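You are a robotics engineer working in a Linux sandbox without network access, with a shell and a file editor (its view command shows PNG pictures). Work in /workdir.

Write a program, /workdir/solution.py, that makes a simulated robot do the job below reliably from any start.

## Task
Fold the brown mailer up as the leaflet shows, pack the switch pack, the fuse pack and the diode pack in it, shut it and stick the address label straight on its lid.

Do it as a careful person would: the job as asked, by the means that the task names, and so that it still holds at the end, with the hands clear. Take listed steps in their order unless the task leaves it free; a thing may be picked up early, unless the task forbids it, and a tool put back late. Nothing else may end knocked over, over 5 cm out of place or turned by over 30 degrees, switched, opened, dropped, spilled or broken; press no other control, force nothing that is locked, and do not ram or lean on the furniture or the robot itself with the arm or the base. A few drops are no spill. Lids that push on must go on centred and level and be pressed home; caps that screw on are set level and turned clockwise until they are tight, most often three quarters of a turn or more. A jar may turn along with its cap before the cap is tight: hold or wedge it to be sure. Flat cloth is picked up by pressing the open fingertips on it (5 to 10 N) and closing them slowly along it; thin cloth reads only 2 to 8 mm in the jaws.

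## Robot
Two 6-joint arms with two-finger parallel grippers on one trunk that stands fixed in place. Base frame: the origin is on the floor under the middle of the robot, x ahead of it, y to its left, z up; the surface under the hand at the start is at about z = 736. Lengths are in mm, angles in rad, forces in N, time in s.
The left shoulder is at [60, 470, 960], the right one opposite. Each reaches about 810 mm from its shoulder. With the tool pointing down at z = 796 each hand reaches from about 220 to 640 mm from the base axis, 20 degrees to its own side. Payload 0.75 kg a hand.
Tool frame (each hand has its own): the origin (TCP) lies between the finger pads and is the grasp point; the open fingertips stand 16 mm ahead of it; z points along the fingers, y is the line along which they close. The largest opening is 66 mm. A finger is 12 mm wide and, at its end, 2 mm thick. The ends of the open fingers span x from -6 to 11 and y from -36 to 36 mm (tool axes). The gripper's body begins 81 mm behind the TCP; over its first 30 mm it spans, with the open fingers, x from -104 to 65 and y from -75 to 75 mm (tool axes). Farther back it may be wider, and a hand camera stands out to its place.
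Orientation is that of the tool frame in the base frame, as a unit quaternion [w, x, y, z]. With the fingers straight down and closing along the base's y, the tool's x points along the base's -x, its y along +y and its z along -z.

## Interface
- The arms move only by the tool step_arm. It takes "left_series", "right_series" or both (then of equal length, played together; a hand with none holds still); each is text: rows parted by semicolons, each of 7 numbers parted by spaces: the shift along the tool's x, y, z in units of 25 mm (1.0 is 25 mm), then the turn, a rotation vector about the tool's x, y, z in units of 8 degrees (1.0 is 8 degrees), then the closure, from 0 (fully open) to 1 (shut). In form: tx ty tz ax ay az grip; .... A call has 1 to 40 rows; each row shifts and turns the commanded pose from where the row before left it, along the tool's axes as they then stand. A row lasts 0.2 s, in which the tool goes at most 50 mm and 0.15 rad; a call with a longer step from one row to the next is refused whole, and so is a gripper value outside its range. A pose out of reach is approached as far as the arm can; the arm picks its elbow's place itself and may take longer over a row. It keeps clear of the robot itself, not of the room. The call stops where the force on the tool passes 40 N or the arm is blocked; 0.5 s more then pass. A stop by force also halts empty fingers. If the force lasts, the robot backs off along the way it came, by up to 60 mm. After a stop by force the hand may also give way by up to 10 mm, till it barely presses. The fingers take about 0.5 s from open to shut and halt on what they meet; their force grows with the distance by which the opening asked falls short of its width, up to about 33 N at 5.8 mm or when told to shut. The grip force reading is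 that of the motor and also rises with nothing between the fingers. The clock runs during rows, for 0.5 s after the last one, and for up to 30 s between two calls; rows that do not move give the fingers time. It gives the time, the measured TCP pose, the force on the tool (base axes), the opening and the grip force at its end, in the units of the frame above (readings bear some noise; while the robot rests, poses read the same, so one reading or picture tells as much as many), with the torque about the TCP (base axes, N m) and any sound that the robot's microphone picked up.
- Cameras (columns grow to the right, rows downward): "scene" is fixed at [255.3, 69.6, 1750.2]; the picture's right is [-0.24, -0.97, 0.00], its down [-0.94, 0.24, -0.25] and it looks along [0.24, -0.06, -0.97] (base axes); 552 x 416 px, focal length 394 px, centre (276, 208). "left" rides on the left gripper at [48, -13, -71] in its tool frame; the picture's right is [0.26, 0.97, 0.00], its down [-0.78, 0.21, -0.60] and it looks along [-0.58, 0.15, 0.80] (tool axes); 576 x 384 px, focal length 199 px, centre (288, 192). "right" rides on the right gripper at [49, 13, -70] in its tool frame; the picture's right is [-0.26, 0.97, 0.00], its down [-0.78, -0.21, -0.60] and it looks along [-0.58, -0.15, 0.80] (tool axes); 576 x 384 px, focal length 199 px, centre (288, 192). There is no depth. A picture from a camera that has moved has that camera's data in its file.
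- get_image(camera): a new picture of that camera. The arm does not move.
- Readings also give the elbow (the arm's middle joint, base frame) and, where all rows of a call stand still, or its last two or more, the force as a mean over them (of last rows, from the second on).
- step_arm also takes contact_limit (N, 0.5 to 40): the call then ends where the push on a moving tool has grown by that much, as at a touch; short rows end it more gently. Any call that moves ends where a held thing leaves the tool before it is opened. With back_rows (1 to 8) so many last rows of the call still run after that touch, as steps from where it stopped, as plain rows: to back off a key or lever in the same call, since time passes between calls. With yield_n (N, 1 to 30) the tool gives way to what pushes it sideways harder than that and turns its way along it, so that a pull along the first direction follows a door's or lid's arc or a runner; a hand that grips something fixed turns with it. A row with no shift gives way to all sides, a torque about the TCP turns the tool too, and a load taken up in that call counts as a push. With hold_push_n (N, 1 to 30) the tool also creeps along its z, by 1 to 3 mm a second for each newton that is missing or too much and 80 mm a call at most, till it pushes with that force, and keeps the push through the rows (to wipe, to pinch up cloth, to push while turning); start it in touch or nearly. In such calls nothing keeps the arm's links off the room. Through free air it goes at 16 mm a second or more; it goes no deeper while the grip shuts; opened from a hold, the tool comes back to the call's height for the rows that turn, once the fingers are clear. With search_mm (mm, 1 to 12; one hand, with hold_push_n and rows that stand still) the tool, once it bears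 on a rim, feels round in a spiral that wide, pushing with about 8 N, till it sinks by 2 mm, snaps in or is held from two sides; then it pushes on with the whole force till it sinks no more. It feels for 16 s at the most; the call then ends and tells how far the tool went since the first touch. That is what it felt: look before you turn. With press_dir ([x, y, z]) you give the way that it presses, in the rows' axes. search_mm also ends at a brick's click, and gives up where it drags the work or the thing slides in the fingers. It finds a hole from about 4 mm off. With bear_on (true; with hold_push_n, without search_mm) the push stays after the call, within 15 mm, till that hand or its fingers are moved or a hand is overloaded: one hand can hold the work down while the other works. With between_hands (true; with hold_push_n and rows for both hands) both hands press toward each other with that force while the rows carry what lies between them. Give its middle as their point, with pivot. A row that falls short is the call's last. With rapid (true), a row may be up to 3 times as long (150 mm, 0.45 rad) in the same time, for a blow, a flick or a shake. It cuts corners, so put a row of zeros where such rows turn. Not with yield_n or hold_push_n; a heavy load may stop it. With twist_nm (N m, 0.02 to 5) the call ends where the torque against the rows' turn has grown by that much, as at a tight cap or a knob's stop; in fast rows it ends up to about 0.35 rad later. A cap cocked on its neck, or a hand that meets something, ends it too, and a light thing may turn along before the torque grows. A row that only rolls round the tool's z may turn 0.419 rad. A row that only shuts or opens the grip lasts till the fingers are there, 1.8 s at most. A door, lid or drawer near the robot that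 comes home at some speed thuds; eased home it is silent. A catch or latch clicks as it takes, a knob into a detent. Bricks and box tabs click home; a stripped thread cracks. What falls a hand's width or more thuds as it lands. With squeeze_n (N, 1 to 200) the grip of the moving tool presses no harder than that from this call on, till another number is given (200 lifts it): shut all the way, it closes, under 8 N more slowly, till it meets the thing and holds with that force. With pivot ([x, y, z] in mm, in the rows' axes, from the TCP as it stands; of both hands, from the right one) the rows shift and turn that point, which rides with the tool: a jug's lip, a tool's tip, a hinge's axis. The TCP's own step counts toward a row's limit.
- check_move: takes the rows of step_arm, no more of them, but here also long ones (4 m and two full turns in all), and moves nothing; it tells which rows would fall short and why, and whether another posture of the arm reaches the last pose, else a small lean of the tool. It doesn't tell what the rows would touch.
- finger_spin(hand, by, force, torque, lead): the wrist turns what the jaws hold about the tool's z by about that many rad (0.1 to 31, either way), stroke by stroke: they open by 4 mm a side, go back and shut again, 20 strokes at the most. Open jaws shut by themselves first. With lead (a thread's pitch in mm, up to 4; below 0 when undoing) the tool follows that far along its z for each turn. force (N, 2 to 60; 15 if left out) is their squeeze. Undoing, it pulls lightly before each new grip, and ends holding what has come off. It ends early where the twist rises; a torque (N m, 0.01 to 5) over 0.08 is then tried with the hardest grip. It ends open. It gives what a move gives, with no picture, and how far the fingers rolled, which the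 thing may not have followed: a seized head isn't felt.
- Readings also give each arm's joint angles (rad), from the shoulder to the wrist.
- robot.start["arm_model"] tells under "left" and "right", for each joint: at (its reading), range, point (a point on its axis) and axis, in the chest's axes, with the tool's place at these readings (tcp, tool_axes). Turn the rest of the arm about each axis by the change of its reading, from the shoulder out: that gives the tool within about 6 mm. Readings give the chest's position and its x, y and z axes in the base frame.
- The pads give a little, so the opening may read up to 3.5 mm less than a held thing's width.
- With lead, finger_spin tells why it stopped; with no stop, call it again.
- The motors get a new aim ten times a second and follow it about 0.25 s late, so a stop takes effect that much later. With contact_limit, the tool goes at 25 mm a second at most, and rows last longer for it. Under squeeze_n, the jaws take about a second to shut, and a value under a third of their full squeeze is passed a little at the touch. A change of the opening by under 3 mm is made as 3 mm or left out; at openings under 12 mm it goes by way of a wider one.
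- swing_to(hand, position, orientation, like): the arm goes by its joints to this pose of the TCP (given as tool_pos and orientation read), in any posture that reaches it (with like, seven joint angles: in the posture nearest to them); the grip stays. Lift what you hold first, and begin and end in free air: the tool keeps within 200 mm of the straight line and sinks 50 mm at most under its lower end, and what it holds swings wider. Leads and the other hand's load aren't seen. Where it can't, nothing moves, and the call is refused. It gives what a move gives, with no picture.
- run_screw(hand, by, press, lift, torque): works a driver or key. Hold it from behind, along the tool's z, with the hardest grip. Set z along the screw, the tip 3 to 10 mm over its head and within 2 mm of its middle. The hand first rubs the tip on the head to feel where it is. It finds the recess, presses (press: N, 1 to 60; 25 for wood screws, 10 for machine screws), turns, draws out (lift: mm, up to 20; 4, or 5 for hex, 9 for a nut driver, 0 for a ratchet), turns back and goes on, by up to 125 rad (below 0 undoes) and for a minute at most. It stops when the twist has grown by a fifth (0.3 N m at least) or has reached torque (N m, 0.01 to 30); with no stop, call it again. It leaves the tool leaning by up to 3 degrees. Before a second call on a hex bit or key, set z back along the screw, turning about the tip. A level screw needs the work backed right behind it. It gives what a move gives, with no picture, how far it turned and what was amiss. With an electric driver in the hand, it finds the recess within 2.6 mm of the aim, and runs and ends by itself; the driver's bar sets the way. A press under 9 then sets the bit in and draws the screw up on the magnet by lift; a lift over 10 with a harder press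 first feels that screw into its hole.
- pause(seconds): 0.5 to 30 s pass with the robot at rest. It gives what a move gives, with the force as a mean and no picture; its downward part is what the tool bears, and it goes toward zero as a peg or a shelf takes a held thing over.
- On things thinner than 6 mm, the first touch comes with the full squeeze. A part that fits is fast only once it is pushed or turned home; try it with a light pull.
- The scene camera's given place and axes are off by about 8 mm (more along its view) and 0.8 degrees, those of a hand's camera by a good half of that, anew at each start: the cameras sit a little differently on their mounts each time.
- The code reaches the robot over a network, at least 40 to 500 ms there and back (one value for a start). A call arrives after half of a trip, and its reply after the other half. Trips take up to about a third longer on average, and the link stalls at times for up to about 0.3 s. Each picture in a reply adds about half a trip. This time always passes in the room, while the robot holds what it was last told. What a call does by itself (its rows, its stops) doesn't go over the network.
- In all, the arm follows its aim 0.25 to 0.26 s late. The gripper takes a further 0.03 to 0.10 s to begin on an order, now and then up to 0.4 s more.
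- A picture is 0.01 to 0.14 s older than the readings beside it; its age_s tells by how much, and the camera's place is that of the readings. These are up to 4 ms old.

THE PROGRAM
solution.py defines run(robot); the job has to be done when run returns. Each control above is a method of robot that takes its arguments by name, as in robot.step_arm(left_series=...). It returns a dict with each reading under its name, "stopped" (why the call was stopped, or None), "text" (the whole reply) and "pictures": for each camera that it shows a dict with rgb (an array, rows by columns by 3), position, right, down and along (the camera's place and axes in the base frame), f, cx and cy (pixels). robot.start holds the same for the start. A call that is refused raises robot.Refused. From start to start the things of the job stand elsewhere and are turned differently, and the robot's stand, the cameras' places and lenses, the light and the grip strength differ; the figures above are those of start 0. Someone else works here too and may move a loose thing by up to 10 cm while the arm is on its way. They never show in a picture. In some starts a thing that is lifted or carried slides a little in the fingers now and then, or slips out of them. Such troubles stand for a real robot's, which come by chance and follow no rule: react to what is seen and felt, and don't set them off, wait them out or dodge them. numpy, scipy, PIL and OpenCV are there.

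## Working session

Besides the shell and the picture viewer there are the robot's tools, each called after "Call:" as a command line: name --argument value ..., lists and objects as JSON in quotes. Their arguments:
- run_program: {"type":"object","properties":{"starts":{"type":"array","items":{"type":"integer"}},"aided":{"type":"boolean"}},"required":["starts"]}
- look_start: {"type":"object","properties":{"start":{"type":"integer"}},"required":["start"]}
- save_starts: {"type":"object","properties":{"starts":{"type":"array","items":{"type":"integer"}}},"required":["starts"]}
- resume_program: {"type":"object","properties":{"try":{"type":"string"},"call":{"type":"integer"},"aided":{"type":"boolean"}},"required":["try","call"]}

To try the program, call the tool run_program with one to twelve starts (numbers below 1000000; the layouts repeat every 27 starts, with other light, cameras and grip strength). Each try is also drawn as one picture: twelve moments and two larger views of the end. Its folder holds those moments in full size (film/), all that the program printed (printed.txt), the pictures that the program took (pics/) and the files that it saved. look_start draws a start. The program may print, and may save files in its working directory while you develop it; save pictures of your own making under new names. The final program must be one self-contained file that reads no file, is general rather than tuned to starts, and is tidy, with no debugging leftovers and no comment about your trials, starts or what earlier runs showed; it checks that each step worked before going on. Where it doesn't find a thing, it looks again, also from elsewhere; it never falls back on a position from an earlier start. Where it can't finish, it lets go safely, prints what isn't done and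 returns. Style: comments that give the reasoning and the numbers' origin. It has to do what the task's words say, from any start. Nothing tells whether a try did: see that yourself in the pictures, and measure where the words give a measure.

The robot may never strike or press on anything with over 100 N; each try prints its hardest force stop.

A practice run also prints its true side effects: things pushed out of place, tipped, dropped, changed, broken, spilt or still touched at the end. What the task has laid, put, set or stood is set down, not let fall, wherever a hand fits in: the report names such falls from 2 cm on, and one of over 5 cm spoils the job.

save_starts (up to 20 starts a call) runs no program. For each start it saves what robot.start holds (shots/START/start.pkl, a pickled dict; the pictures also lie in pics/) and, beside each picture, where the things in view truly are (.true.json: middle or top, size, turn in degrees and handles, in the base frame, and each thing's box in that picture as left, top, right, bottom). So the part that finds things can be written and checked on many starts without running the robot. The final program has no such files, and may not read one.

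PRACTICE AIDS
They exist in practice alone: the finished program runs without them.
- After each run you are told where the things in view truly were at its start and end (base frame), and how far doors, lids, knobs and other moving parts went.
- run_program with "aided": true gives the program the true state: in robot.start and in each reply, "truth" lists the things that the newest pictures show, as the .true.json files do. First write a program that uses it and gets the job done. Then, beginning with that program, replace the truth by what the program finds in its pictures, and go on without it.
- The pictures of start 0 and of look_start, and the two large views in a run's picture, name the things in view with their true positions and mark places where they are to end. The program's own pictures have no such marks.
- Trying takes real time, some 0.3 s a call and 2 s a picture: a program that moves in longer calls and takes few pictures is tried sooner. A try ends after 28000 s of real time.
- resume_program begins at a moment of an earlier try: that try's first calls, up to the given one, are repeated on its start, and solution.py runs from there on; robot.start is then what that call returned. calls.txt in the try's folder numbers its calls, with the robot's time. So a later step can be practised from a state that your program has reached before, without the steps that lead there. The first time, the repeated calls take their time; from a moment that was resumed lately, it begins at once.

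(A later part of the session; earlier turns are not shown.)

```bash
cd /workdir/dev; python3 tr4.py 131_start62 443 456 | cut -c1-170;  python3 tr4.py 131_start56 425 437 | cut -c1-170;  python3 tr4.py 131_start56 462 467 | cut -c1-170; echo; for s in 51:324 53:300 71:329 85:283 81:363; do python3 tr4.py 131_start${s%:*} ${s#*:} $((${s#*:}+13)) | grep -e Ro -e ' B' -e lid | cut -c1-170; echo; done
```

```text
443 M0,-1,2/-0/0 l 207,-4,48 e1,-1,-3 f-2,-4,5 w18 r -105,76,125 e-3,2,0 f-5,7,5 w31
444 M0,-1,2/-0/0 l 207,-4,48 e1,-1,-3 f-2,-3,4 w18 r -103,73,126 e0,-1,1 f-2,4,5 w31
445 M0,-2,2/1/0 l 207,-4,48 e1,-1,-3 f-4,-4,4 w18 r -104,56,125 e-2,1,-2 f-2,9,6 w2 lid4
446 M0,-2,3/1/1 l 207,-4,48 e1,-1,-3 f-3,-4,4 w18 r -105,56,125 e-2,1,0 f-1,8,8 w2
449 M-1,-3,3/-0/1 l 207,-7,49 e0,-3,-1 f-4,-9,-8 w18 r -104,57,125 e-2,1,0 f-2,8,8 w2
450 M-1,-3,3/-0/1 l 198,0,30 e2,0,-1 f6,6,6 w18 r -104,57,125 e-2,0,0 f-1,7,8 w2
451 M-1,-3,3/-0/1 l 196,0,31 e0,0,1 f4,6,7 w18 r -104,57,125 e-2,0,0 f-2,8,8 w2
452 M-2,-4,2/-1/0 l 117,-2,42 e0,-2,5 f10,6,13 w46 r -104,56,125 e-2,0,0 f-1,8,8 w2 RFe85 Ro74
453 M-2,-5,3/-2/1 l 80,1,23 e-3,24,-76 f12,7,8 w9 r -104,55,125 e-3,-1,0 f-1,6,6 w2 F79 B87 RBe90 RFe90 Ro90 Rt64 Ri116
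454 M0,-4,4/-1/2 l 81,-23,101 e-2,0,3 f3,2,-7 w30 r -104,56,125 e-3,0,0 f-1,6,7 w2 RBe86 RFe81 Ro52 Rt49 Ri65
455 M0,-5,2/-0/0 l 81,-23,102 e-1,0,3 f2,1,-7 w30 r -125,55,156 e-1,-1,2 f4,-9,-9 w32 lid1
456 M0,-5,2/-0/0 l 81,-23,102 e-1,0,3 f1,1,-7 w30 r -117,-13,242 e-2,-1,3 f-1,1,-6 w64 B80
425 M-1,-4,1/0/0 l 207,-27,50 e1,1,0 f3,8,4 w18 r -102,89,122 e0,1,1 f-6,6,6 w31
426 M1,-4,2/3/1 l 207,-27,50 e1,0,0 f3,9,5 w18 r -103,57,126 e-1,2,-1 f-4,6,6 w2 lid8 Lw-4
427 M1,-4,2/3/1 l 207,-27,50 e1,0,0 f3,9,4 w18 r -103,56,126 e-1,2,0 f-3,7,8 w2
430 M2,-4,2/0/1 l 207,-29,53 e0,-2,2 f-3,-11,-7 w18 r -99,61,126 e-1,2,0 f-3,7,8 w2
431 M2,-4,2/0/1 l 198,-29,29 e2,-1,-1 f4,10,5 w18 r -99,60,126 e-1,1,0 f-4,6,8 w2
432 M2,-4,2/0/1 l 195,-30,33 e-1,-2,2 f-2,-3,-8 w18 r -99,60,126 e-1,1,0 f-2,6,8 w2
433 M2,-4,2/0/1 l 196,-28,32 e0,0,1 f1,2,4 w18 r -99,60,126 e-1,1,0 f-3,7,7 w2
434 M-9,-14,2/-8/1 l 119,-32,42 e2,-4,5 f8,8,8 w46 r -100,60,126 e-1,1,0 f-3,6,8 w2 Ro57 Rt69 Lw5
435 M-6,-9,1/-5/0 l 61,-31,59 e-22,-9,-42 f8,13,20 w30 r -99,60,126 e-1,1,0 f-1,5,7 w2 F83 B84 RBe101 RFe117 Ro91 Rt-0 Ri117 Lw2
436 M0,-4,1/-1/0 l 81,-22,109 e-2,0,8 f0,-1,-7 w30 r -99,59,126 e0,0,0 f-3,5,9 w2 F81 RBe84 RFe84 Ro51 Rt21 Ri71 Lw-2
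437 M-1,-5,1/0/0 l 81,-22,109 e-2,0,8 f0,0,-6 w30 r -117,60,154 e1,0,-2 f5,-7,-9 w32 lid1 Lw-1
462 M3,-1,1/-0/0 l 206,-24,49 e-1,3,-2 f3,8,6 w18 r -98,60,126 e1,1,0 f-2,1,7 w2
463 M3,-1,1/-0/0 l 197,-24,30 e1,4,0 f5,9,5 w18 r -98,60,126 e1,1,0 f-2,1,6 w2
464 M3,-1,1/-0/0 l 196,-27,30 e0,1,0 f3,10,5 w18 r -98,60,126 e1,1,0 f-3,1,7 w2
465 M2,-2,1/-0/0 l 119,-32,41 e3,-4,4 f7,8,8 w46 r -98,61,126 e1,1,0 f-1,2,7 w2 RBe87 Ro74
466 M1,-8,1/-2/0 l 80,-30,28 e-2,-8,-74 f13,12,8 w10 r -98,59,126 e1,0,0 f-1,1,6 w2 B85 RBe90 RFe90 Ro90 Rt61 Ri118
467 M4,-5,2/-0/1 l 83,-23,110 e0,-1,9 f1,1,-6 w30 r -98,60,125 e1,1,-1 f-2,2,5 w2 lid4 RBe84 RFe84 Ro51 Rt21 Ri71

325 M5,1,4/4/1 l 210,2,51 e2,-1,1 f-2,-1,4 w19 r -102,58,125 e0,3,-1 f1,8,6 w2 lid6 Lw-3
332 M2,1,3/1/0 l 113,7,46 e-4,-1,8 f10,3,15 w47 r -101,61,126 e0,2,0 f0,9,9 w2 RBe88 RFe97 Ro72 Rt101 Ri-3
333 M-2,-1,3/-1/0 l 65,7,25 e-18,28,-72 f-4,-1,0 w30 r -103,60,127 e-2,1,1 f2,1,0 w2 B86 RFe90 Ro89 Rt85 Ri70 Lw-1
336 M4,2,5/-0/1 l 80,-17,82 e-2,4,-15 f2,1,-7 w30 r -101,59,126 e0,0,0 f1,8,7 w2 F88 lid1 Rt83 Ri96 Lw-3

301 M4,2,3/3/1 l 205,3,50 e-2,-1,0 f-3,-3,4 w18 r -102,59,126 e0,2,0 f0,5,6 w2 lid6 Lw-3
308 M2,1,2/-1/0 l 114,8,45 e-3,0,7 f13,3,12 w46 r -98,64,127 e0,2,0 f1,4,7 w2 RBe92 RFe96 Ro72 Rt101 Ri-4
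309 M-1,1,2/-3/0 l 79,5,30 e-4,26,-67 f17,3,12 w10 r -99,63,128 e-1,1,1 f-1,3,7 w2 B84 RBe90 RFe90 Ro90 Rt81 Ri99
310 M4,5,5/-3/1 l 83,-24,97 e1,-3,1 f2,1,-8 w30 r -97,64,127 e1,2,0 f-1,5,6 w2 F88 lid0 Rt83 Ri96
312 M4,6,2/-2/0 l 83,-24,97 e1,-3,1 f3,2,-8 w30 r -168,-26,166 e-1,1,1 f5,11,2 w66 B88

330 M0,-3,3/3/1 l 206,12,51 e-1,-1,2 f-1,-3,3 w18 r -104,58,123 e-1,2,-4 f0,10,6 w2 lid6 Lw-3
336 M-5,-3,2/-0/0 l 116,20,43 e-1,0,6 f12,4,16 w46 r -103,61,124 e-1,-1,1 f-1,9,11 w2 RBe89 RFe98 Ro66 Rt106 Ri-4
337 M-3,-3,3/-0/1 l 79,21,23 e-4,41,-69 f2,3,7 w9 r -102,61,124 e0,0,0 f2,6,7 w2 B84 RFe90 Ro90 Rt82 Ri98
338 M3,0,6/-0/3 l 82,-20,94 e-1,0,2 f2,1,-7 w30 r -101,62,123 e1,0,0 f1,6,7 w2 F88 lid2 Rt84 Ri96
339 M3,1,2/1/0 l 82,-20,94 e-1,0,2 f2,1,-7 w30 r -121,62,151 e0,-1,-2 f2,-11,-7 w32 B88 Lw-1

284 M-1,1,3/3/1 l 209,6,51 e1,-1,1 f-3,-10,-7 w18 r -103,55,125 e0,1,-2 f-3,7,8 w2 lid6 Lw-3
291 M-2,-1,2/-2/0 l 117,11,44 e0,-1,6 f8,8,13 w47 r -98,57,126 e0,-1,0 f-3,6,10 w2 Ro75 Rt76 Lw-1
292 M-2,-1,2/-2/0 l 82,14,21 e-1,36,-74 f11,10,6 w10 r -98,57,126 e-1,-2,0 f-4,5,8 w2 B87 RBe90 Ro90 Rt80 Ri100
293 M2,1,3/-1/1 l 83,-21,92 e1,2,-3 f15,14,0 w30 r -97,57,125 e0,-1,0 f-1,4,7 w2 F88 lid2 Rt83 Ri97

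364 M0,-7,3/3/1 l 206,3,49 e0,1,-2 f3,9,3 w19 r -105,60,124 e-3,1,-3 f-4,8,7 w2 lid5 Lw-3
370 M-1,-2,2/-0/0 l 115,8,43 e-2,0,5 f9,6,10 w46 r -101,70,124 e-3,0,0 f-3,7,11 w2 Ro77
371 M-3,-4,2/-2/0 l 80,10,24 e-3,31,-73 f13,13,8 w10 r -101,69,124 e-3,-2,0 f-4,5,8 w2 B81 RBe90 RFe90 Ro90 Ri108
373 M2,-3,2/-0/0 l 82,-23,100 e0,-2,3 f1,1,-7 w30 r -120,67,150 e0,-3,-2 f5,-9,-8 w32 lid1
```

```bash
cd /workdir; for d in runs/10[167]_* runs/131_*; do echo -n "${d:5} "; grep FOLD $d/log.txt | grep -e 'wall top' -e side | sed 's/.*FOLD [0-9]* //; s/ERR[0-9]*\[[^]]*\]//g; s/@[0-9]*//; s/crease //; s/ wall top/T/; s/set R side up/S/; s/roll \(.\) side in/\1/; s/press \(.\) side home/P/; s/ [tdD]\b//g; s/click[0-9]*/c/g; s/[RL][BF]e[0-9]*//g; s/[FB][0-9][0-9]//g; s/[RL]o90//; s/[RL]\([oti]\)/\1/g; s/ //g' | head -8 | tr '\n' ' '; echo; done | sed 's/_start/:/'; cd dev;  python3 tr4.py 131_start62 373 380 | cut -c1-170; python3 tr4.py 131_start51 287 293 | cut -c1-170;  python3 tr4.py 131_start56 402 408 | cut -c1-170
```

```text
101:1 
101:2 rightT->t51 setrightsideup->o40t74 rollrightsidein->t85i95 leftT->t54 rollleftsidein->t85i95 
101:3 rightT->t51 setrightsideup->o39t75 rollrightsidein->t83i96 leftT->t53 rollleftsidein->t88i92t83i96 
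101:4 
101:5 rightT->t51 setrightsideup->o37t66 rollrightsidein->t81i99 leftT->t50 rollleftsidein->t81i98 
101:6 rightT->t50 setrightsideup->o39t70 rollrightsidein->t83i96 leftT->t46 rollleftsidein->t82i97 
101:7 
101:9 rightT->t54 setrightsideup->t34i-2 setrightsideup->o38t2 rollrightsidein->lid4o89t82i87Rw14Lw16 rollrightsidein->t74i105Lw3 pressrightsidehome->t82i97 leftT->t50 rollleftsidein->t82i98 
106:30 
106:32 RT>t51 S>o34 R>t77i102 Pc>t95i84 LT>t56 Lc>t82i97 
106:33 RT>t53 S>o38t70 Rc>t80i99 LT>t53 L>o42t37i18 Lc>t85i94t80i99 
106:36 RT>t48 S>o34t72 R> R> R> R> R> R> 
106:37 RT>t49 S>o39t71 Rc>t85i94 LT>t53 Lc>t83i96 
106:38 RT>t53 S>o38t70 Rc>t82i97 LT>t53 Lc>t89i90t82i97 
106:42 RT>t51 S>o34t61 R>t80i99 Pc>t95i84 LT>t53 Lc>t82i98 
106:46 RT>t53 S>t68 S>t102 S>o12t79tip13 S>o35 S>o37 Rc>t83i96 LT>t48 
106:47 RT>t52 S>o38t73 Rc>t84i96 LT>t53 Lc>t83i96 
106:48 RT>t52 S>o37t71 Rc>t84i95 LT>t47 Lc>t81i99 
107:28 RT>t51 S>o38t71 Rc>t80i99 LT>t52 Lc>t83i96 
107:29 RT>t51 S>o37t70 Rc>t82i97 LT>t53 Lc>t89i90t85i94 
107:30 RT>t54 S>o37t71 Rc>t86i93 LT>t55 Lc>t85i94 
107:36 RT>t51 S>o40t74 Rc>t80i99 LT>t55 Lc>t85i94t84i96 
107:39 RT>t54 S>o40t72 Rc>t83i96 LT>t52 Lc>t89i90t82i97 
107:40 RT>t52 S>o36t73 Rc>t85i94 LT>t49 Lc>t83i96 
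107:41 
107:43 RT>t51 S>o40t74 Rc>t85i95 LT>t52 Lc>t84i96 
107:44 RT>t52 S>o40t71 Rc>t82i97 LT>t52 Lc>t88i92t81i98 
107:45 RT>t50 S>o37t72 Rc>t81i98 LT>t50 Lc>t84i96 
107:49 RT>t49 S>o32 R>t77i102 Pc>t88i92 LT>t52 Lc>t82i97 
107:50 RT>t51 S>o32t69 Rc>t82i97 LT>t54 Lc>t85i95 
131:51 RT>t53 S>o40t75 Rc>t83i96 LT>t51 Lc>t82i97 
131:52 RT>t52 S>o39t70 Rc>t84i95 LT>t51 L>o25t57 Lc>t84i95 
131:53 RT>t53 S>o38t72 Rc>t83i96 LT>t55 Lc>t82i97 
131:56 RT>t51 S>t85tip14 P> S>o36t60 R>o50t21i71 R> R> R> 
131:61 RT>t51 S>o37t72 Rc>t84i95 LT>t50 Lc>t84i96 
131:62 RT>t50 S>o37 R>o51i63 R> R> R> R> R> 
131:69 RT>t52 S>o35 Rc>t82i97 LT>t53 Lc>t83i96 
131:71 RT>t51 S>o37t72 Rc>t84i96 LT>t51 Lc>t84i95 
131:76 RT>t53 S>o36t71 Rc>t83i96 LT>t52 Lc>t85i94 
131:77 RT>t50 S>o36t70 Rc>t83i96 LT>t54 Lc>t84i96 
131:81 RT>t51 S>o39t72 R>i106 Pc>t81i98 LT>t51 Lc>t82i97 
131:85 RT>t53 S>o39t72 Rc>t83i97 LT>t53 Lc>t86i94 
375 M4,-2,19/0/17 l -49,-55,76 e0,0,3 f-3,-2,-7 w2 r 212,-22,33 e0,-1,-1 f1,3,3 w18
376 M4,-2,19/0/18 l -49,-55,77 e0,0,4 f3,0,-7 w2 r 211,-22,33 e0,0,-1 f1,9,-6 w18
377 M4,-2,19/0/18 l -49,-55,77 e0,0,4 f2,1,-6 w2 r 202,-22,13 e1,0,0 f0,-10,6 w18
378 M-15,4,23/1/14 l -51,-53,77 e-2,2,4 f5,3,-4 w2 r 122,-21,30 e3,1,-1 f5,-7,5 w60 F83 RFe85 Ro69 tip14
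379 M-8,8,2/2/0 l -56,-50,44 e-7,5,-1 f-2,1,15 w2 r 121,-19,33 e2,3,2 f4,-6,8 w60 F85 Ro67 tip0
380 M-6,9,2/2/0 l -54,-50,44 e-5,4,-1 f-1,2,11 w2 r 144,5,79 e0,1,1 f-1,12,-8 w42 RFe81 Ro37
288 M1,0,18/0/17 l -31,-50,72 e0,2,2 f-2,0,-9 w2 r 213,-17,34 e0,-1,1 f0,3,2 w17
289 M1,0,18/1/17 l -31,-50,72 e0,2,2 f-2,-2,-7 w2 r 209,-19,35 e-2,0,1 f0,10,-9 w17
290 M1,0,18/1/17 l -31,-50,72 e0,2,2 f-2,-1,-7 w2 r 199,-23,12 e-1,-1,-1 f1,-3,5 w17
291 M-1,1,18/0/16 l -33,-50,72 e-2,2,2 f0,0,-7 w2 r 119,-24,31 e0,-2,1 f4,-7,6 w60 RBe86 Ro4 Rt143 Ri8
292 M-2,0,3/1/0 l -34,-53,42 e-3,0,0 f-10,-4,13 w2 r 118,-24,31 e-2,-2,0 f3,-7,5 w60 F86 RBe84 Ro12 Rt125 Ri6 tip0
293 M-2,0,3/1/0 l -34,-53,42 e-3,0,0 f-7,-3,11 w2 r 142,-14,79 e-1,1,2 f-2,9,-9 w41 Ro40 Rt75 Ri2
402 M1,-3,1/-0/0 l 213,-20,31 e2,2,-3 f2,10,4 w17 r -20,-59,43 e0,-1,0 f-15,15,2 w31
403 M0,-3,1/-0/0 l 213,-20,31 e2,2,-3 f3,10,4 w17 r -22,-54,36 e-2,1,-8 f8,-9,2 w2 F86
404 M1,-3,1/-0/0 l 213,-20,31 e2,2,-3 f2,9,5 w17 r -22,-54,36 e-2,0,0 f-10,5,14 w2
407 M4,-7,17/0/17 l 213,-18,31 e2,2,-3 f3,9,4 w17 r -18,-55,67 e1,-1,3 f-1,2,-8 w2 F69 tip17
408 M4,-8,17/0/17 l 213,-23,32 e2,0,-1 f2,11,5 w17 r -18,-55,67 e1,-1,3 f-3,2,-8 w2
```

```bash
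cd /workdir; W=200 ./w.sh 131 'wall top' | cut -c1-110; ls runs/131_start62 | grep state | sed 's/state_//; s/.gz//' | sort -n | tr '\n' ' '
```

```text
131:51 (379,-93)/-90 R@[195,-20,0] az12 r2702 L@[-20,-94,2] az-102 r270 232 crease R wall top @236 > Rt53
131:51 (336,-0)/113 R@[-195,-30,0] az-168 r90 L@[20,-94,2] az-90 r270 364 crease L wall top @368 > Lt51
131:52 (338,-220)/-100 R@[195,-20,0] az12 r90 L@[-20,-94,2] az-128 r270 389 crease R wall top @393 > Rt52
131:52 (340,-53)/100 R@[-195,-20,0] az180 r902 L@[-35,-94,2] az-65 r270 516 crease L wall top @520 > Lt51
131:53 (401,-78)/-79 R@[195,-20,0] az12 r2702 L@[-20,-94,2] az-102 r90 214 crease R wall top @218 > Rt53
131:53 (336,-77)/110 R@[-195,-30,0] az180 r902 L@[20,-94,2] az-78 r270 337 crease L wall top @341 > Lt55
131:56 (358,-80)/89 L@[195,-30,0] az-0 r2705 R@[-20,-94,2] az-90 r270 257 crease R wall top t @272 > Rt51
131:61 (362,-82)/89 L@[195,-20,0] az-0 r2705 R@[-20,-94,2] az-90 r270 254 crease R wall top @258 > Rt51
131:61 (337,5)/100 R@[-195,-30,0] az-168 r905 L@[20,-94,2] az-90 r90 379 crease L wall top @383 > Lt50
131:62 (420,-65)/-79 R@[195,-20,0] az-0 r2702 L@[-20,-94,2] az-102 r90 318 crease R wall top @322 > Rt50
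131:69 (320,-163)/82 L@[195,-30,0] az-12 r2705 R@[-20,-94,2] az-90 r270 334 crease R wall top @338 > Rt52
131:69 (331,-74)/111 R@[-195,-30,0] az180 r902 L@[20,-94,2] az-78 r270 455 crease L wall top @459 > Lt53
131:71 (438,-119)/-79 R@[195,-30,0] az12 r2702 L@[-20,-94,2] az-115 r270 245 crease R wall top @249 > Rt51
131:71 (331,24)/114 R@[-195,-30,0] az-168 r90 L@[20,-94,2] az-90 r270 365 crease L wall top @369 > Lt51
131:76 (318,-148)/81 L@[195,-30,0] az-0 r2705 R@[-20,-94,2] az-90 r270 248 crease R wall top @252 > Rt53
131:76 (289,-17)/102 R@[-195,-30,0] az-168 r905 L@[20,-94,2] az-90 r90 372 crease L wall top @376 > Lt52
131:77 (402,-73)/-68 R@[195,-20,0] az-0 r902 L@[-20,-94,2] az-115 r90 277 crease R wall top @281 > Rt50
131:77 (335,5)/112 R@[-195,-30,0] az-168 r905 L@[20,-94,2] az-78 r90 400 crease L wall top @404 > Lt54
131:81 (377,-2)/90 L@[195,-30,0] az-0 r2705 R@[-20,-94,2] az-102 r270 284 crease R wall top @288 > Rt51
131:81 (379,2)/95 R@[-195,-30,0] az-168 r905 L@[20,-94,2] az-78 r90 414 crease L wall top @418 > Lt51
131:85 (374,1)/89 L@[195,-30,0] az-12 r2705 R@[-20,-94,2] az-102 r270 207 crease R wall top @211 > Rt53
131:85 (373,6)/92 R@[-195,-30,0] az-168 r905 L@[20,-94,2] az-78 r90 321 crease L wall top @325 > Lt53
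51 53 97 116 119 130 171 184 192 257 280 296 318 322 340 344 362 367 386 411 430 437 441 460 467 471 491 498 502 519 526 530 549 556 560 581 
```

```bash
cd /workdir && python3 - <<'E'
exec(open('dev/ed.py').read())
sub('70',"top, 122, 50),","top, 152, 75),")
sub('55',"np.linspace(20, goal, 6), (goal + rest) / 2, rest)]\n","np.linspace(20, goal, 7), (goal + rest) / 2, rest)]\n        arc[-3] = arc[-3]._replace(wait=2.0)\n")
E
echo 'ROWS=4; PICS=0; COUNT=4' > dev/opts.py; ./go.sh x_one 131_start62/state_318 131_start56/state_257
```

```text
319 604s engage R@[195,-20,0] az-0 el0 r270 f0.12 L@[-20,-94,2] az-102 el0 r90 f0
333 636s FOLD 318 crease R wall top @319 > 
334 642s engage R@[114,-104,0] az-0 el78 r330 f0 L@[-28,-94,2] az-115 el0 r270 f0
346 672s FOLD 333 R front ear @334 > 
347 678s engage R@[146,-8,0] az4 el0 r270 f0 L@[-50,-94,2] az-102 el0 r90 f0
361 707s FOLD 346 set R side up @347 > 
366 730s tow R@[-55,-94,2] az-90 el0 r90 f0(320.0,0.0)/100.0
367 737s engage L@[146,8,0] az-20 el0 r270 f0 R@[-102,177,2] az142 el0 r90 f0
379 772s FOLD 361 roll R side in t @367 > 
```

Call:
resume_program --try "131_start62" --call 318 --aided true

```text
start 62: the program crashed; ended at 855 s after 168 calls; force stops 0; side effects: none; picture: runs/139_start62/film.png
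truly, at the start (base frame, mm): brown mailer middle [407.0, -94.0, 738.0], turned 3.0 degrees; switch pack middle [252.0, 214.0, 744.0], turned 39.0 degrees; brown mailer inside top [407.0, -90.0, 739.0], turned 3.0 degrees; fuse pack middle [346.0, 226.0, 744.0], turned 27.0 degrees; diode pack middle [359.0, 307.0, 744.0], turned 112.0 degrees; address label middle [488.0, 155.0, 812.0], turned -60.0 degrees; label feeder middle [540.0, 185.0, 774.0], turned -60.0 degrees; brown mailer left outer wall middle [292.0, -100.0, 738.0], turned to -0.0 degrees (shut 90.0, open 0.0); brown mailer left back ear middle [300.0, -18.0, 738.0], turned to 0.0 degrees (shut 90.0, open 0.0); brown mailer left wall top middle [257.0, -102.0, 738.0], turned to -0.0 degrees (shut 90.0, open 0.0); brown mailer back wall middle [402.0, -11.0, 738.0], turned to -0.0 degrees (shut 90.0, open 0.0); brown mailer left front ear middle [309.0, -181.0, 738.0], turned to -0.0 degrees (shut 90.0, open 0.0); brown mailer front wall middle [412.0, -176.0, 738.0], turned to 0.0 degrees (shut 90.0, open 0.0); brown mailer left inner wall middle [224.0, -104.0, 738.0], turned to -0.0 degrees (shut 90.0, open 0.0); brown mailer left lid wing middle [303.0, 65.0, 738.0], turned to 0.0 degrees (shut 90.0, open 0.0); brown mailer lid middle [398.0, 71.0, 738.0], turned to -0.0 degrees (shut 90.0, open 0.0)
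truly, at the end (base frame, mm): brown mailer middle [316.0, 5.0, 738.0], turned 103.0 degrees; switch pack middle [252.0, 214.0, 744.0], turned 39.0 degrees; brown mailer inside top [312.0, 4.0, 739.0], turned 103.0 degrees; fuse pack middle [346.0, 226.0, 744.0], turned 27.0 degrees; diode pack middle [359.0, 307.0, 744.0], turned 112.0 degrees; address label middle [488.0, 155.0, 812.0], turned -60.0 degrees; brown mailer right wall top middle [298.0, 83.0, 801.0], turned to 85.4 degrees (shut 90.0, open 0.0); brown mailer front wall middle [367.0, 17.0, 769.0], turned to 88.3 degrees (shut 90.0, open 0.0); brown mailer left lid wing middle [283.0, -100.0, 851.0], turned to -1.2 degrees (shut 90.0, open 0.0); brown mailer right front ear middle [327.0, 90.0, 769.0], turned to 89.4 degrees (shut 90.0, open 0.0); brown mailer lid middle [262.0, -7.0, 851.0], turned to 1.3 degrees (shut 90.0, open 0.0); brown mailer right inner wall middle [299.0, 80.0, 771.0], turned to 93.9 degrees (shut 90.0, open 0.0); brown mailer tuck flap middle [261.0, -7.0, 928.0], turned to 0.0 degrees (shut 90.0, open 0.0); brown mailer right lid wing middle [242.0, 86.0, 851.0], turned to 0.1 degrees (shut 90.0, open 0.0); brown mailer right outer wall middle [297.0, 87.0, 770.0], turned to 89.6 degrees (shut 90.0, open 0.0); brown mailer left front ear middle [390.0, -83.0, 768.0], turned to -1.2 degrees (shut 90.0, open 0.0)
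truly, parts that move: brown mailer left outer wall turns from 90 (shut) to 0 (open) degrees: -0 at the start, -0 to 1.5 on the way, 1.5 at the end; brown mailer left back ear turns from 90 (shut) to 0 (open) degrees: 0 at the start, -1.2 to 0 on the way, -1.1 at the end; brown mailer left wall top turns from 90 (shut) to 0 (open) degrees: -0 at the start, -0.2 to 0.1 on the way, -0.1 at the end; brown mailer back wall turns from 90 (shut) to 0 (open) degrees: -0 at the start, -0 to 136.7 on the way, 87.9 at the end; brown mailer left front ear turns from 90 (shut) to 0 (open) degrees: -0 at the start, -1.9 to -0 on the way, -1.2 at the end; brown mailer front wall turns from 90 (shut) to 0 (open) degrees: 0 at the start, 0 to 136 on the way, 88.3 at the end; brown mailer left inner wall turns from 90 (shut) to 0 (open) degrees: -0 at the start, -0 to 0.2 on the way, 0.1 at the end; brown mailer left lid wing turns from 90 (shut) to 0 (open) degrees: 0 at the start, -3.3 to 0.2 on the way, -1.2 at the end
test
```

```bash
cd /workdir && cat > l.sh <<'E'
#!/bin/bash
# l.sh run : log without looks
grep -h -v -e ' look ' -e SAVED /workdir/runs/$1*/log.txt | cut -c1-${W:-500} | tail -${N:-20}
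E
chmod +x l.sh; ./l.sh 139
```

```text
322 605s engage R@[195,-20,0] az-0 el0 r270 f0.12 L@[-20,-94,2] az-102 el0 r90 f0
351 642s perform F84|F70 tip14 T14|F65 tip19 T19|F81 tip0 T4|F84 Ro3 Rt4 Ri4|Rt25 Ri14|Rt75|Rt125 Ri11|Rt146|Ro0 Rt105 Ri4|Rt83|F81
356 646s FOLD 318 crease R wall top @322 > Rt83
361 661s engage R@[114,-104,0] az-30 el78 r270 f0 L@[-45,-94,2] az-115 el0 r270 f0
389 698s perform F91|RFe12|RFe66|RFe156|RFe130|RFe94|F81
394 702s FOLD 356 R front ear @361 > RFe93
399 717s engage R@[146,20,0] az-8 el0 r270 f0 L@[-35,-94,2] az-102 el0 r90 f0
424 750s perform F84|F71 tip14 T14|F68 tip17 T17|Rt95 T17|Ro4 Rt145 Ri6 T17|F82 Rt129 tip0 T3|F85 Ro9 Rt124|Ro21 Rt117 Ri3|Ro62 Rt86|Ro65|Ro36|F81
429 753s FOLD 394 set R side up @399 > Ro36
437 789s tow R@[-55,-94,2] az-90 el0 r90 f0(320.0,0.0)/100.0
443 800s engage L@[146,0,0] az-16 el0 r270 f0 R@[-102,177,2] az142 el0 r90 f0
465 828s STOP row 4 (left hand): the held thing left 
481 849s perform lid6 Lw-3|RBe98 RFe106 Ro60 Rt107|B85 RBe86 RFe93 Ro70 Rt86|RBe89 Ro88 Rt83|RFe96 Ri11|RBe93 Ri38|Ri58|RBe89 RFe92 Ri74|Rt86|Rt71 Ri109|Rt80 Ri100|F84 Rt84 Ri96|F88 B88 lid4 T2|Ri94 T2
486 855s FOLD 429 roll R side in t @443 ERR453[B+14] click470 > F88 B88 Ro90 Ri94
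```

```bash
cd /workdir && python3 - <<'E'
exec(open('dev/ed.py').read())
sub('55','''        # The hand comes in level and nearly shut, so that the upper finger meets the flap low down and stays outside it.
        near = key(stages[0][0], 44, 0, 18)
        near = near._replace(tool=shift(60 * outward) @ near.tool, shape=shape)
''','''        # The hand comes in level and wide open, so that the upper finger meets the flap from outside and far from the corner.
        near = arc[0]._replace(tool=shift(72 * outward) @ arc[0].tool, shape=shape)
''')
sub('55',"shift(7 * Z - (ways.spot + 22) * Y)","shift(9 * Z - (ways.spot + 22) * Y)")
sub('70',"((22, 117, 0), 36, 13, 46), ((45, 96, 0), 35, 15, 42)","((22, 117, 0), 36, 13, 56), ((45, 96, 0), 35, 15, 46)")
sub('90',"{outer: 0, top: 51}, lambda shape, name=inner: shape.slope(name) > 35)","{outer: 0, top: 80}, lambda shape, name=inner: shape.slope(name) > 62)")
sub('90',"side_angles(side, 45, 75, 0)","side_angles(side, 38, 84, 0)")
E
echo 'ROWS=4; PICS=0; COUNT=4' > dev/opts.py; ./go.sh x_one 131_start56/state_257 131_start62/state_318 
```

```text
262 638s tow R@[-28,-94,2] az-90 el0 r90 f0(360.0,-80.0)/90.0
263 645s engage L@[195,-30,0] az-0 el0 r270 f0.25 R@[-20,-94,2] az-102 el0 r270 f0
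277 677s FOLD 257 crease R wall top t @263 > 
278 680s engage L@[114,-104,0] az30 el66 r210 f0 R@[-45,-94,2] az-102 el0 r270 f0
290 710s FOLD 277 R front ear @278 > 
291 714s engage L@[146,-28,0] az-8 el0 r270 f0 R@[-50,-94,2] az-90 el0 r270 f0
305 742s FOLD 290 set R side up @291 > 
310 761s tow R@[-55,-94,2] az-102 el0 r90 f0(320.0,0.0)/110.0
311 771s engage L@[146,12,0] az-24 el0 r270 f0 R@[-102,177,2] az168 el0 r90 f0
323 805s FOLD 305 roll R side in t @311 > 
```

Call:
resume_program --try "131_start56" --call 257 --aided true

```text
start 56: the program crashed; ended at 918 s after 163 calls; force stops 0; side effects: none; picture: runs/140_start56/film.png
truly, at the start (base frame, mm): brown mailer middle [334.0, -116.0, 746.0], turned -86.0 degrees; switch pack middle [418.0, 158.0, 752.0], turned 167.0 degrees; brown mailer inside top [338.0, -116.0, 747.0], turned -86.0 degrees; fuse pack middle [510.0, 154.0, 752.0], turned 154.0 degrees; diode pack middle [340.0, 193.0, 752.0], turned -176.0 degrees; address label middle [586.0, 145.0, 820.0], turned -88.0 degrees; brown mailer left inner wall middle [319.0, 67.0, 746.0], turned to -0.0 degrees (shut 90.0, open 0.0); brown mailer left wall top middle [322.0, 33.0, 746.0], turned to -0.0 degrees (shut 90.0, open 0.0); brown mailer front wall middle [251.0, -123.0, 746.0], turned to 0.0 degrees (shut 90.0, open 0.0); brown mailer left front ear middle [244.0, -20.0, 746.0], turned to -0.0 degrees (shut 90.0, open 0.0); brown mailer left outer wall middle [325.0, -2.0, 746.0], turned to -0.0 degrees (shut 90.0, open 0.0); brown mailer left back ear middle [407.0, -8.0, 746.0], turned to 0.0 degrees (shut 90.0, open 0.0); brown mailer back wall middle [417.0, -110.0, 746.0], turned to -0.0 degrees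 (shut 90.0, open 0.0); brown mailer right front ear middle [260.0, -225.0, 746.0], turned to -0.0 degrees (shut 90.0, open 0.0); brown mailer right outer wall middle [343.0, -231.0, 746.0], turned to -0.0 degrees (shut 90.0, open 0.0); brown mailer left lid wing middle [490.0, -9.0, 746.0], turned to 0.0 degrees (shut 90.0, open 0.0)
truly, at the end (base frame, mm): brown mailer middle [360.0, -77.0, 746.0], turned 89.0 degrees; switch pack middle [427.0, 259.0, 752.0], turned 171.0 degrees; brown mailer inside top [356.0, -77.0, 747.0], turned 89.0 degrees; fuse pack middle [525.0, 233.0, 752.0], turned 123.0 degrees; diode pack middle [340.0, 193.0, 752.0], turned -176.0 degrees; address label middle [586.0, 145.0, 820.0], turned -88.0 degrees; brown mailer tuck flap middle [308.0, -76.0, 936.0], turned to 0.0 degrees (shut 90.0, open 0.0); brown mailer right lid wing middle [310.0, 19.0, 859.0], turned to 0.0 degrees (shut 90.0, open 0.0); brown mailer left lid wing middle [305.0, -171.0, 859.0], turned to 0.0 degrees (shut 90.0, open 0.0); brown mailer lid middle [307.0, -76.0, 859.0], turned to 1.5 degrees (shut 90.0, open 0.0); brown mailer right wall top middle [362.0, 3.0, 809.0], turned to 88.6 degrees (shut 90.0, open 0.0); brown mailer right front ear middle [391.0, 2.0, 776.0], turned to 89.4 degrees (shut 90.0, open 0.0); brown mailer right inner wall middle [362.0, -1.0, 778.0], turned to 90.7 degrees (shut 90.0, open 0.0); brown mailer right outer wall middle [362.0, 6.0, 778.0], turned to 89.5 degrees (shut 90.0, open 0.0); brown mailer right back ear middle [332.0, 4.0, 776.0], turned to 89.4 degrees (shut 90.0, open 0.0); brown mailer left back ear middle [305.0, -178.0, 776.0], turned to -1.1 degrees (shut 90.0, open 0.0)
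truly, parts that move: brown mailer left inner wall turns from 90 (shut) to 0 (open) degrees: -0 at the start, -0 to -0 on the way, -0 at the end; brown mailer left wall top turns from 90 (shut) to 0 (open) degrees: -0 at the start, -0 to 0.1 on the way, 0.1 at the end; brown mailer front wall turns from 90 (shut) to 0 (open) degrees: 0 at the start, -0.2 to 136.4 on the way, 88.3 at the end; brown mailer left front ear turns from 90 (shut) to 0 (open) degrees: -0 at the start, -2.4 to -0 on the way, -1.2 at the end; brown mailer left outer wall turns from 90 (shut) to 0 (open) degrees: -0 at the start, -0 to 1.7 on the way, 1.7 at the end; brown mailer left back ear turns from 90 (shut) to 0 (open) degrees: 0 at the start, -1.1 to 0.1 on the way, -1.1 at the end; brown mailer back wall turns from 90 (shut) to 0 (open) degrees: -0 at the start, -0 to 137.3 on the way, 88.9 at the end; brown mailer right front ear turns from 90 (shut) to 0 (open) degrees: -0 at the start, -2.4 to 145.8 on the way, 89.4 at the end
test
```

```bash
cd /workdir && ./l.sh 140
```

```text
264 657s tow R@[-28,-94,2] az-90 el0 r90 f0(360.0,-80.0)/90.0
270 668s engage L@[195,-30,0] az-0 el0 r270 f0.25 R@[-20,-94,2] az-102 el0 r270 f0
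298 715s perform F85|F73 T12|F69 tip15 T15|F82 tip0 T3|F85 Ro3 Rt3 Ri3|Rt21 Ri14|Rt70|Rt117 Ri11|Rt140|Rt100 Ri3|Rt81|F81
303 719s FOLD 257 crease R wall top t @270 > Rt81
307 730s engage L@[114,-104,0] az30 el66 r210 f0 R@[-45,-94,2] az-102 el0 r270 f0
335 777s perform F90|RFe14|RFe66|RFe145|RFe130|RFe87|F81
340 781s FOLD 303 R front ear @307 > RFe87
344 790s engage L@[146,-28,0] az-12 el0 r270 f0 R@[-50,-94,2] az-90 el0 r270 f0
368 830s perform F86|F76 T10|F71 tip15 T15|Rt113 T15|Ro4 Rt140 Ri6 T15|F82 Ro10 Rt127 tip0 T4|F86 Ro14 Rt123|Ro55 Rt93 Ri2|Ro81 Rt81|Ro45 Rt85|Ro41|F81
373 835s FOLD 340 set R side up @344 > Ro41
377 847s engage L@[146,-24,0] az-0 el0 r270 f0 R@[-102,177,2] az155 el0 r90 f0
396 880s STOP row 4 (left hand): the held thing left 
399 885s STOP row 4 (left hand): the held thing left 
415 911s perform lid5 Lw-3|RFe105 Ro62 Rt105 T2|RBe87 RFe87 Ro70 Rt83 Lw-0|RFe91 Ro89 Rt80|B87 Rt84 Ri13|RFe94 Rt86 Ri36|Ri42 Lw3|Rt89 Ri46|RFe91|Rt92 Ri55|F84|B90 Rt79 Ri90|Rt72 Ri109|Rt79 Ri101|RBe90 Rt87 Ri93|F88|Lw0 T2|lid2 Ri91 T2
420 916s FOLD 373 roll R side in @377 ERR387[B+16] click405 ERR420[RBe+12 RFe+9] > F88 B89 RBe89 Ro90 Rt89 Ri91
```

```bash
cd /workdir && awk '$1>=328 && $1<=392' runs/131_start56/log.txt | grep -v SAVED | cut -c1-200; cat src/45_shape.py
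```

```text
328 790s STOP row 6 (left hand): the force on the too
330 792s FOLD 313 set R side up @318 > F72 Rt85 tip14
330 792s SETBACK a move was cut short 
334 806s look 0 fit-160 (357.8,-91.1)/87.9 F86 B71 RBe83 RFe84 Rt53 | tip-38 F+13 Ri-9
336 806s look 0 fit-160 (358.0,-91.5)/87.9 F86 B71 RBe83 RFe84 Rt53 | tip-38 F+13 Ri-9
341 820s look 2 fit107 (360.4,-92.8)/88.1 tip32 F86 B66 RBe86 RFe84 Ro89 Rt90 Ri92 | F+13 Ro+88 Ri+129
341 820s recover ERR334[tip-38 F+13 Ri-9] ERR341[F+13 Ro+88 Ri+129]
344 841s look 1 fit22 (359.6,-93.4)/87.8 tip32 F86 B66 RBe86 RFe84 Ro89 Rt90 Ri92 | F+13 Ro+88 Ri+129
348 857s tow R@[-28,-94,2] az-90 el0 r90 f0(420.0,0.0)/80.0
350 857s look 1 fit15 (411.7,4.4)/79.3 tip32 F86 B66 RBe86 RFe84 Ro89 Rt90 Ri92 | tip-14 Ro+88 Ri+129
353 868s look 1 fit-131 (421.4,-31.9)/77.0 tip32 F86 B66 RBe86 RFe84 Ro89 Rt90 Ri92 | tip+32 Ro+89 Ri+134 d16/-8
356 872s look 1 fit-231 (422.6,-32.2)/77.0 tip32 F86 B66 RBe86 RFe84 Ro89 Rt90 Ri92 | tip+32 Ro+89 Ri+134 d17/-8
356 872s engage L@[140,0,3] az60 el80 r270 f0
366 892s look 2 fit646 (394.7,-32.9)/84.7 F79 B71 RBe90 RFe91 Ro89 Rt90 Ri97 | Ro+89 Ri+139
366 892s FOLD 341 lay blank down t ERR350[tip-14 Ro+88 Ri+129] ERR353[tip+32 Ro+89 Ri+134 d16/-8] @356 ERR366[Ro+89 Ri+139] > F80 tip0
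369 903s look 1 fit163 (394.3,-32.6)/84.8 F79 B71 RBe90 RFe91 Ro89 Rt90 Ri97 | Ro+89 Ri+139
369 903s engage L@[153,-15,2] az-30 el30 r180 f0
384 930s look 2 fit731 (406.3,-33.5)/84.2 F81 B72 RBe80 RFe80 Ro6 Rt36 | Ri-12
384 930s FOLD 366 press R side home @369 ERR384[Ri-12] > 
384 930s SETBACK it has not worked.
386 944s look 0 fit199 (410.1,-31.1)/84.4 F81 B72 RBe80 RFe80 Ro6 Rt36 | Ri-12
391 955s look 2 fit775 (405.9,-33.0)/84.4 F81 B72 RBe80 RFe87 Rt48 | 
def fit_mailer(views, mailer, hinges=(), reaches=(8, 5, 3, 2)):
    """Refine where the mailer lies, and the angles of these hinges, from its outline in the views.
    Each camera may give a little, by what calibration leaves."""
    own = 3 + len(hinges)
    sigma = np.r_[0.1, 20, 20, np.full(len(hinges), 0.02), np.tile(np.repeat([0.003, 0.8], 3), len(views))]
    drift = np.zeros(len(sigma))
    for reach in reaches:
        rows, offsets = [], []
        for k, view in enumerate(views):
            edges, offset = outline_offsets(view, mailer, reach)
            row = np.zeros((len(offset), len(sigma)))
            row[:, :3] = edge_wrenches(edges, mailer.pose)[:, 2:5]
            for column, name in enumerate(hinges, 3):
                lever = edge_wrenches(edges, mailer.frame[name] @ shift(PANELS[name].hinge))[:, :3] @ hinge_axis(name)
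                row[:, column] = lever * np.isin(NAMES, carried_by(name))[edges.panel]
            row[:, own + 6 * k:own + 6 * k + 6] = -edge_wrenches(edges, view.pose)
            rows.append(row)
            offsets.append(offset)
        step, _ = robust_step(np.concatenate(rows), np.concatenate(offsets), reach / 5, np.diag(sigma ** -2), drift)
        drift += step
        mailer = mailer.at(mailer.pose @ nudge(np.r_[0, 0, step[:3], 0]))
        mailer = mailer.bent({name: mailer.angles[name] + by for name, by in zip(hinges, np.degrees(step[3:]))})
        for view, twist in zip(views, step[own:].reshape(-1, 6)):
            view.pose = view.pose @ nudge(twist)
    return mailer


def likeness(views, mailer):
    """How well the views bear this shape out, as a log-likelihood ratio.  A cut edge or a fold
    in sight speaks for it if the picture has an edge along it, also between card and card,
    and against it if not.  Where there is neither card nor table, something hides the mailer."""
    sharp = np.array([*mailer.angles.values(), 90])[EDGE_HINGE] > 30
    frames = mailer.frames[EDGE_PANEL[sharp]]
    points, out = apply(frames, EDGE_POINT[sharp]), rotate(frames, EDGE_NORMAL[sharp])
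    onward, total = points + np.cross(frames[:, :3, 2], out), 0.0
    for view in views:
        pixels = view.project(points)
        shown = (mailer.cast(view.eye, points - out)[1] > -3) & (abs(pixels - view.centre) < view.centre - 3).all(1)
        pixels = pixels[shown]
        u, v = unit(view.project(onward[shown]) - pixels).T
        here, *beside = sample(view.features, pixels + np.multiply.outer([0, 4, -4], np.c_[v, -u]))
        (card, table), (rr, rd, dd) = sum(beside).T[:2], here.T[2:]
        along = np.maximum(rr * u * u + 2 * rd * u * v + dd * v * v, 1e-8)
        across = np.maximum(rr + dd - along, 1e-8)
        # A slope of 3 % a pixel is as common on true edges within the card as off them; on its outline, 5 %.
        strength = np.where(card > 1.5, np.clip(across / 0.03 ** 2, 0.03, 5), np.clip(across / 0.05 ** 2, 0.03, 1.5))
        evidence = 0.9 * np.log(strength) + 0.4 * np.log(np.clip(across / along / 4, 0.12, 6))
        evidence = np.where(card > 0.5, evidence, np.minimum(evidence, 0) * (table > 0.5))
        # Edges that coincide in the picture count once.
        _, cell, crowd = np.unique(pixels // 4 @ [1, 1000], return_inverse=True, return_counts=True)
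        total += (evidence / crowd[cell]).sum()
    return total


# The ways in which the shape is varied: one hinge turns, alone or with the next one turning so that its panel keeps its slope.
BENDS = [{name: 1} for name in NAMES if not name.endswith('inner wall')]
BENDS += [{'bottom': 1, 'back wall': 1}, {'back wall': 1, 'lid': -1}, {'lid': 1, 'tuck': -1}]
BENDS += [{f'{side} outer wall': 1, f'{side} wall top': -1} for side in SIDES]
BENDS.sort(key=lambda bend: NAMES.index(next(iter(bend))))
# The likeness that it takes to believe that a hinge has moved far although no hand was meant to move it.
SURPRISE = 70.0
ANY_ANGLE = 190


def varied(mailer, bend, by):
    """The mailer bent by this angle, or None if it could not rest so."""
    angles = {name: angle + by * bend.get(name, 0) for name, angle in mailer.angles.items()}
    # A side's top is too narrow to be seen by itself.  Of its two creases the outer one gives first.
    for _, top, inner in map(side_panels, SIDES):
        both = angles[top] + angles[inner]
        angles[top], angles[inner] = min(both, 90), max(both - 90, 0)
    # Only a flap that is off the table can have been bent backward.
    backward = ('ear', 'wing') if mailer.angles['back wall'] > 60 else ()
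    if all((-50 if name.endswith(backward) else -8) < angle < 112 for name, angle in angles.items()):
        if -1 < angles['bottom'] < min(angles['back wall'] + 3, 70):
            return mailer.bent(angles)
    return None


def read_hinges(views, mailer, worked, others=(), doubt=0):
    """Try the hinges that were worked on over their whole range, and the others within the doubt of where they are."""
    for bend in BENDS:
        if set(bend) <= {*worked, *others}:
            reach, price = (ANY_ANGLE, 0.1) if next(iter(bend)) in worked else (doubt, 1.0)
            trials = [(by, varied(mailer, bend, by) if by else mailer) for by in np.arange(-reach, reach + 1, 2.5)]
            slack = 4 if creased(mailer, bend) else 0.1
            mailer = max((likeness(views, trial) - price * min(SURPRISE, by ** 2 / slack), by, trial)
                         for by, trial in trials if trial)[2]
    return mailer


def creased(mailer, names):
    """Those of the hinges that are not simply flat.  Once it is raised, the lid bends under its weight."""
    return [name for name in names if abs(mailer.angles[name]) > 8 or (name == 'lid' and mailer.angles['back wall'] > 60)]


def read_mailer(views, guesses, worked=(), others=(), doubt=0):
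    """Where the mailer is and what shape it has, starting from each guess.  Also gives its likeness.
    The first view is the scene camera's.  The views are left with the poses that fit best."""
    cameras = [view.pose for view in views]

    def fitted(mailer):
        for view, camera in zip(views, cameras):
            view.pose = camera
        return fit_mailer(views, mailer, creased(mailer, [*worked, *others]))

    def best(mailers):
        return fitted(max(map(fitted, mailers), key=partial(likeness, views)))

    def located(mailer):
        # The silhouette can mislead where an arm hides much of it, so the old place is tried as well.
        _, found = search(views[0], mailer, 130, yaw_of(mailer.pose) + np.arange(-45, 46, 3))
        return best(fit_mailer([copy.copy(views[0])], start, (), (5, 3, 2)) for start in (mailer, found))

    mailer = best(read_hinges(views, located(guess), worked) for guess in guesses)
    mailer = fitted(read_hinges(views, mailer, worked, others, doubt))
    return mailer, likeness(views, mailer)
```

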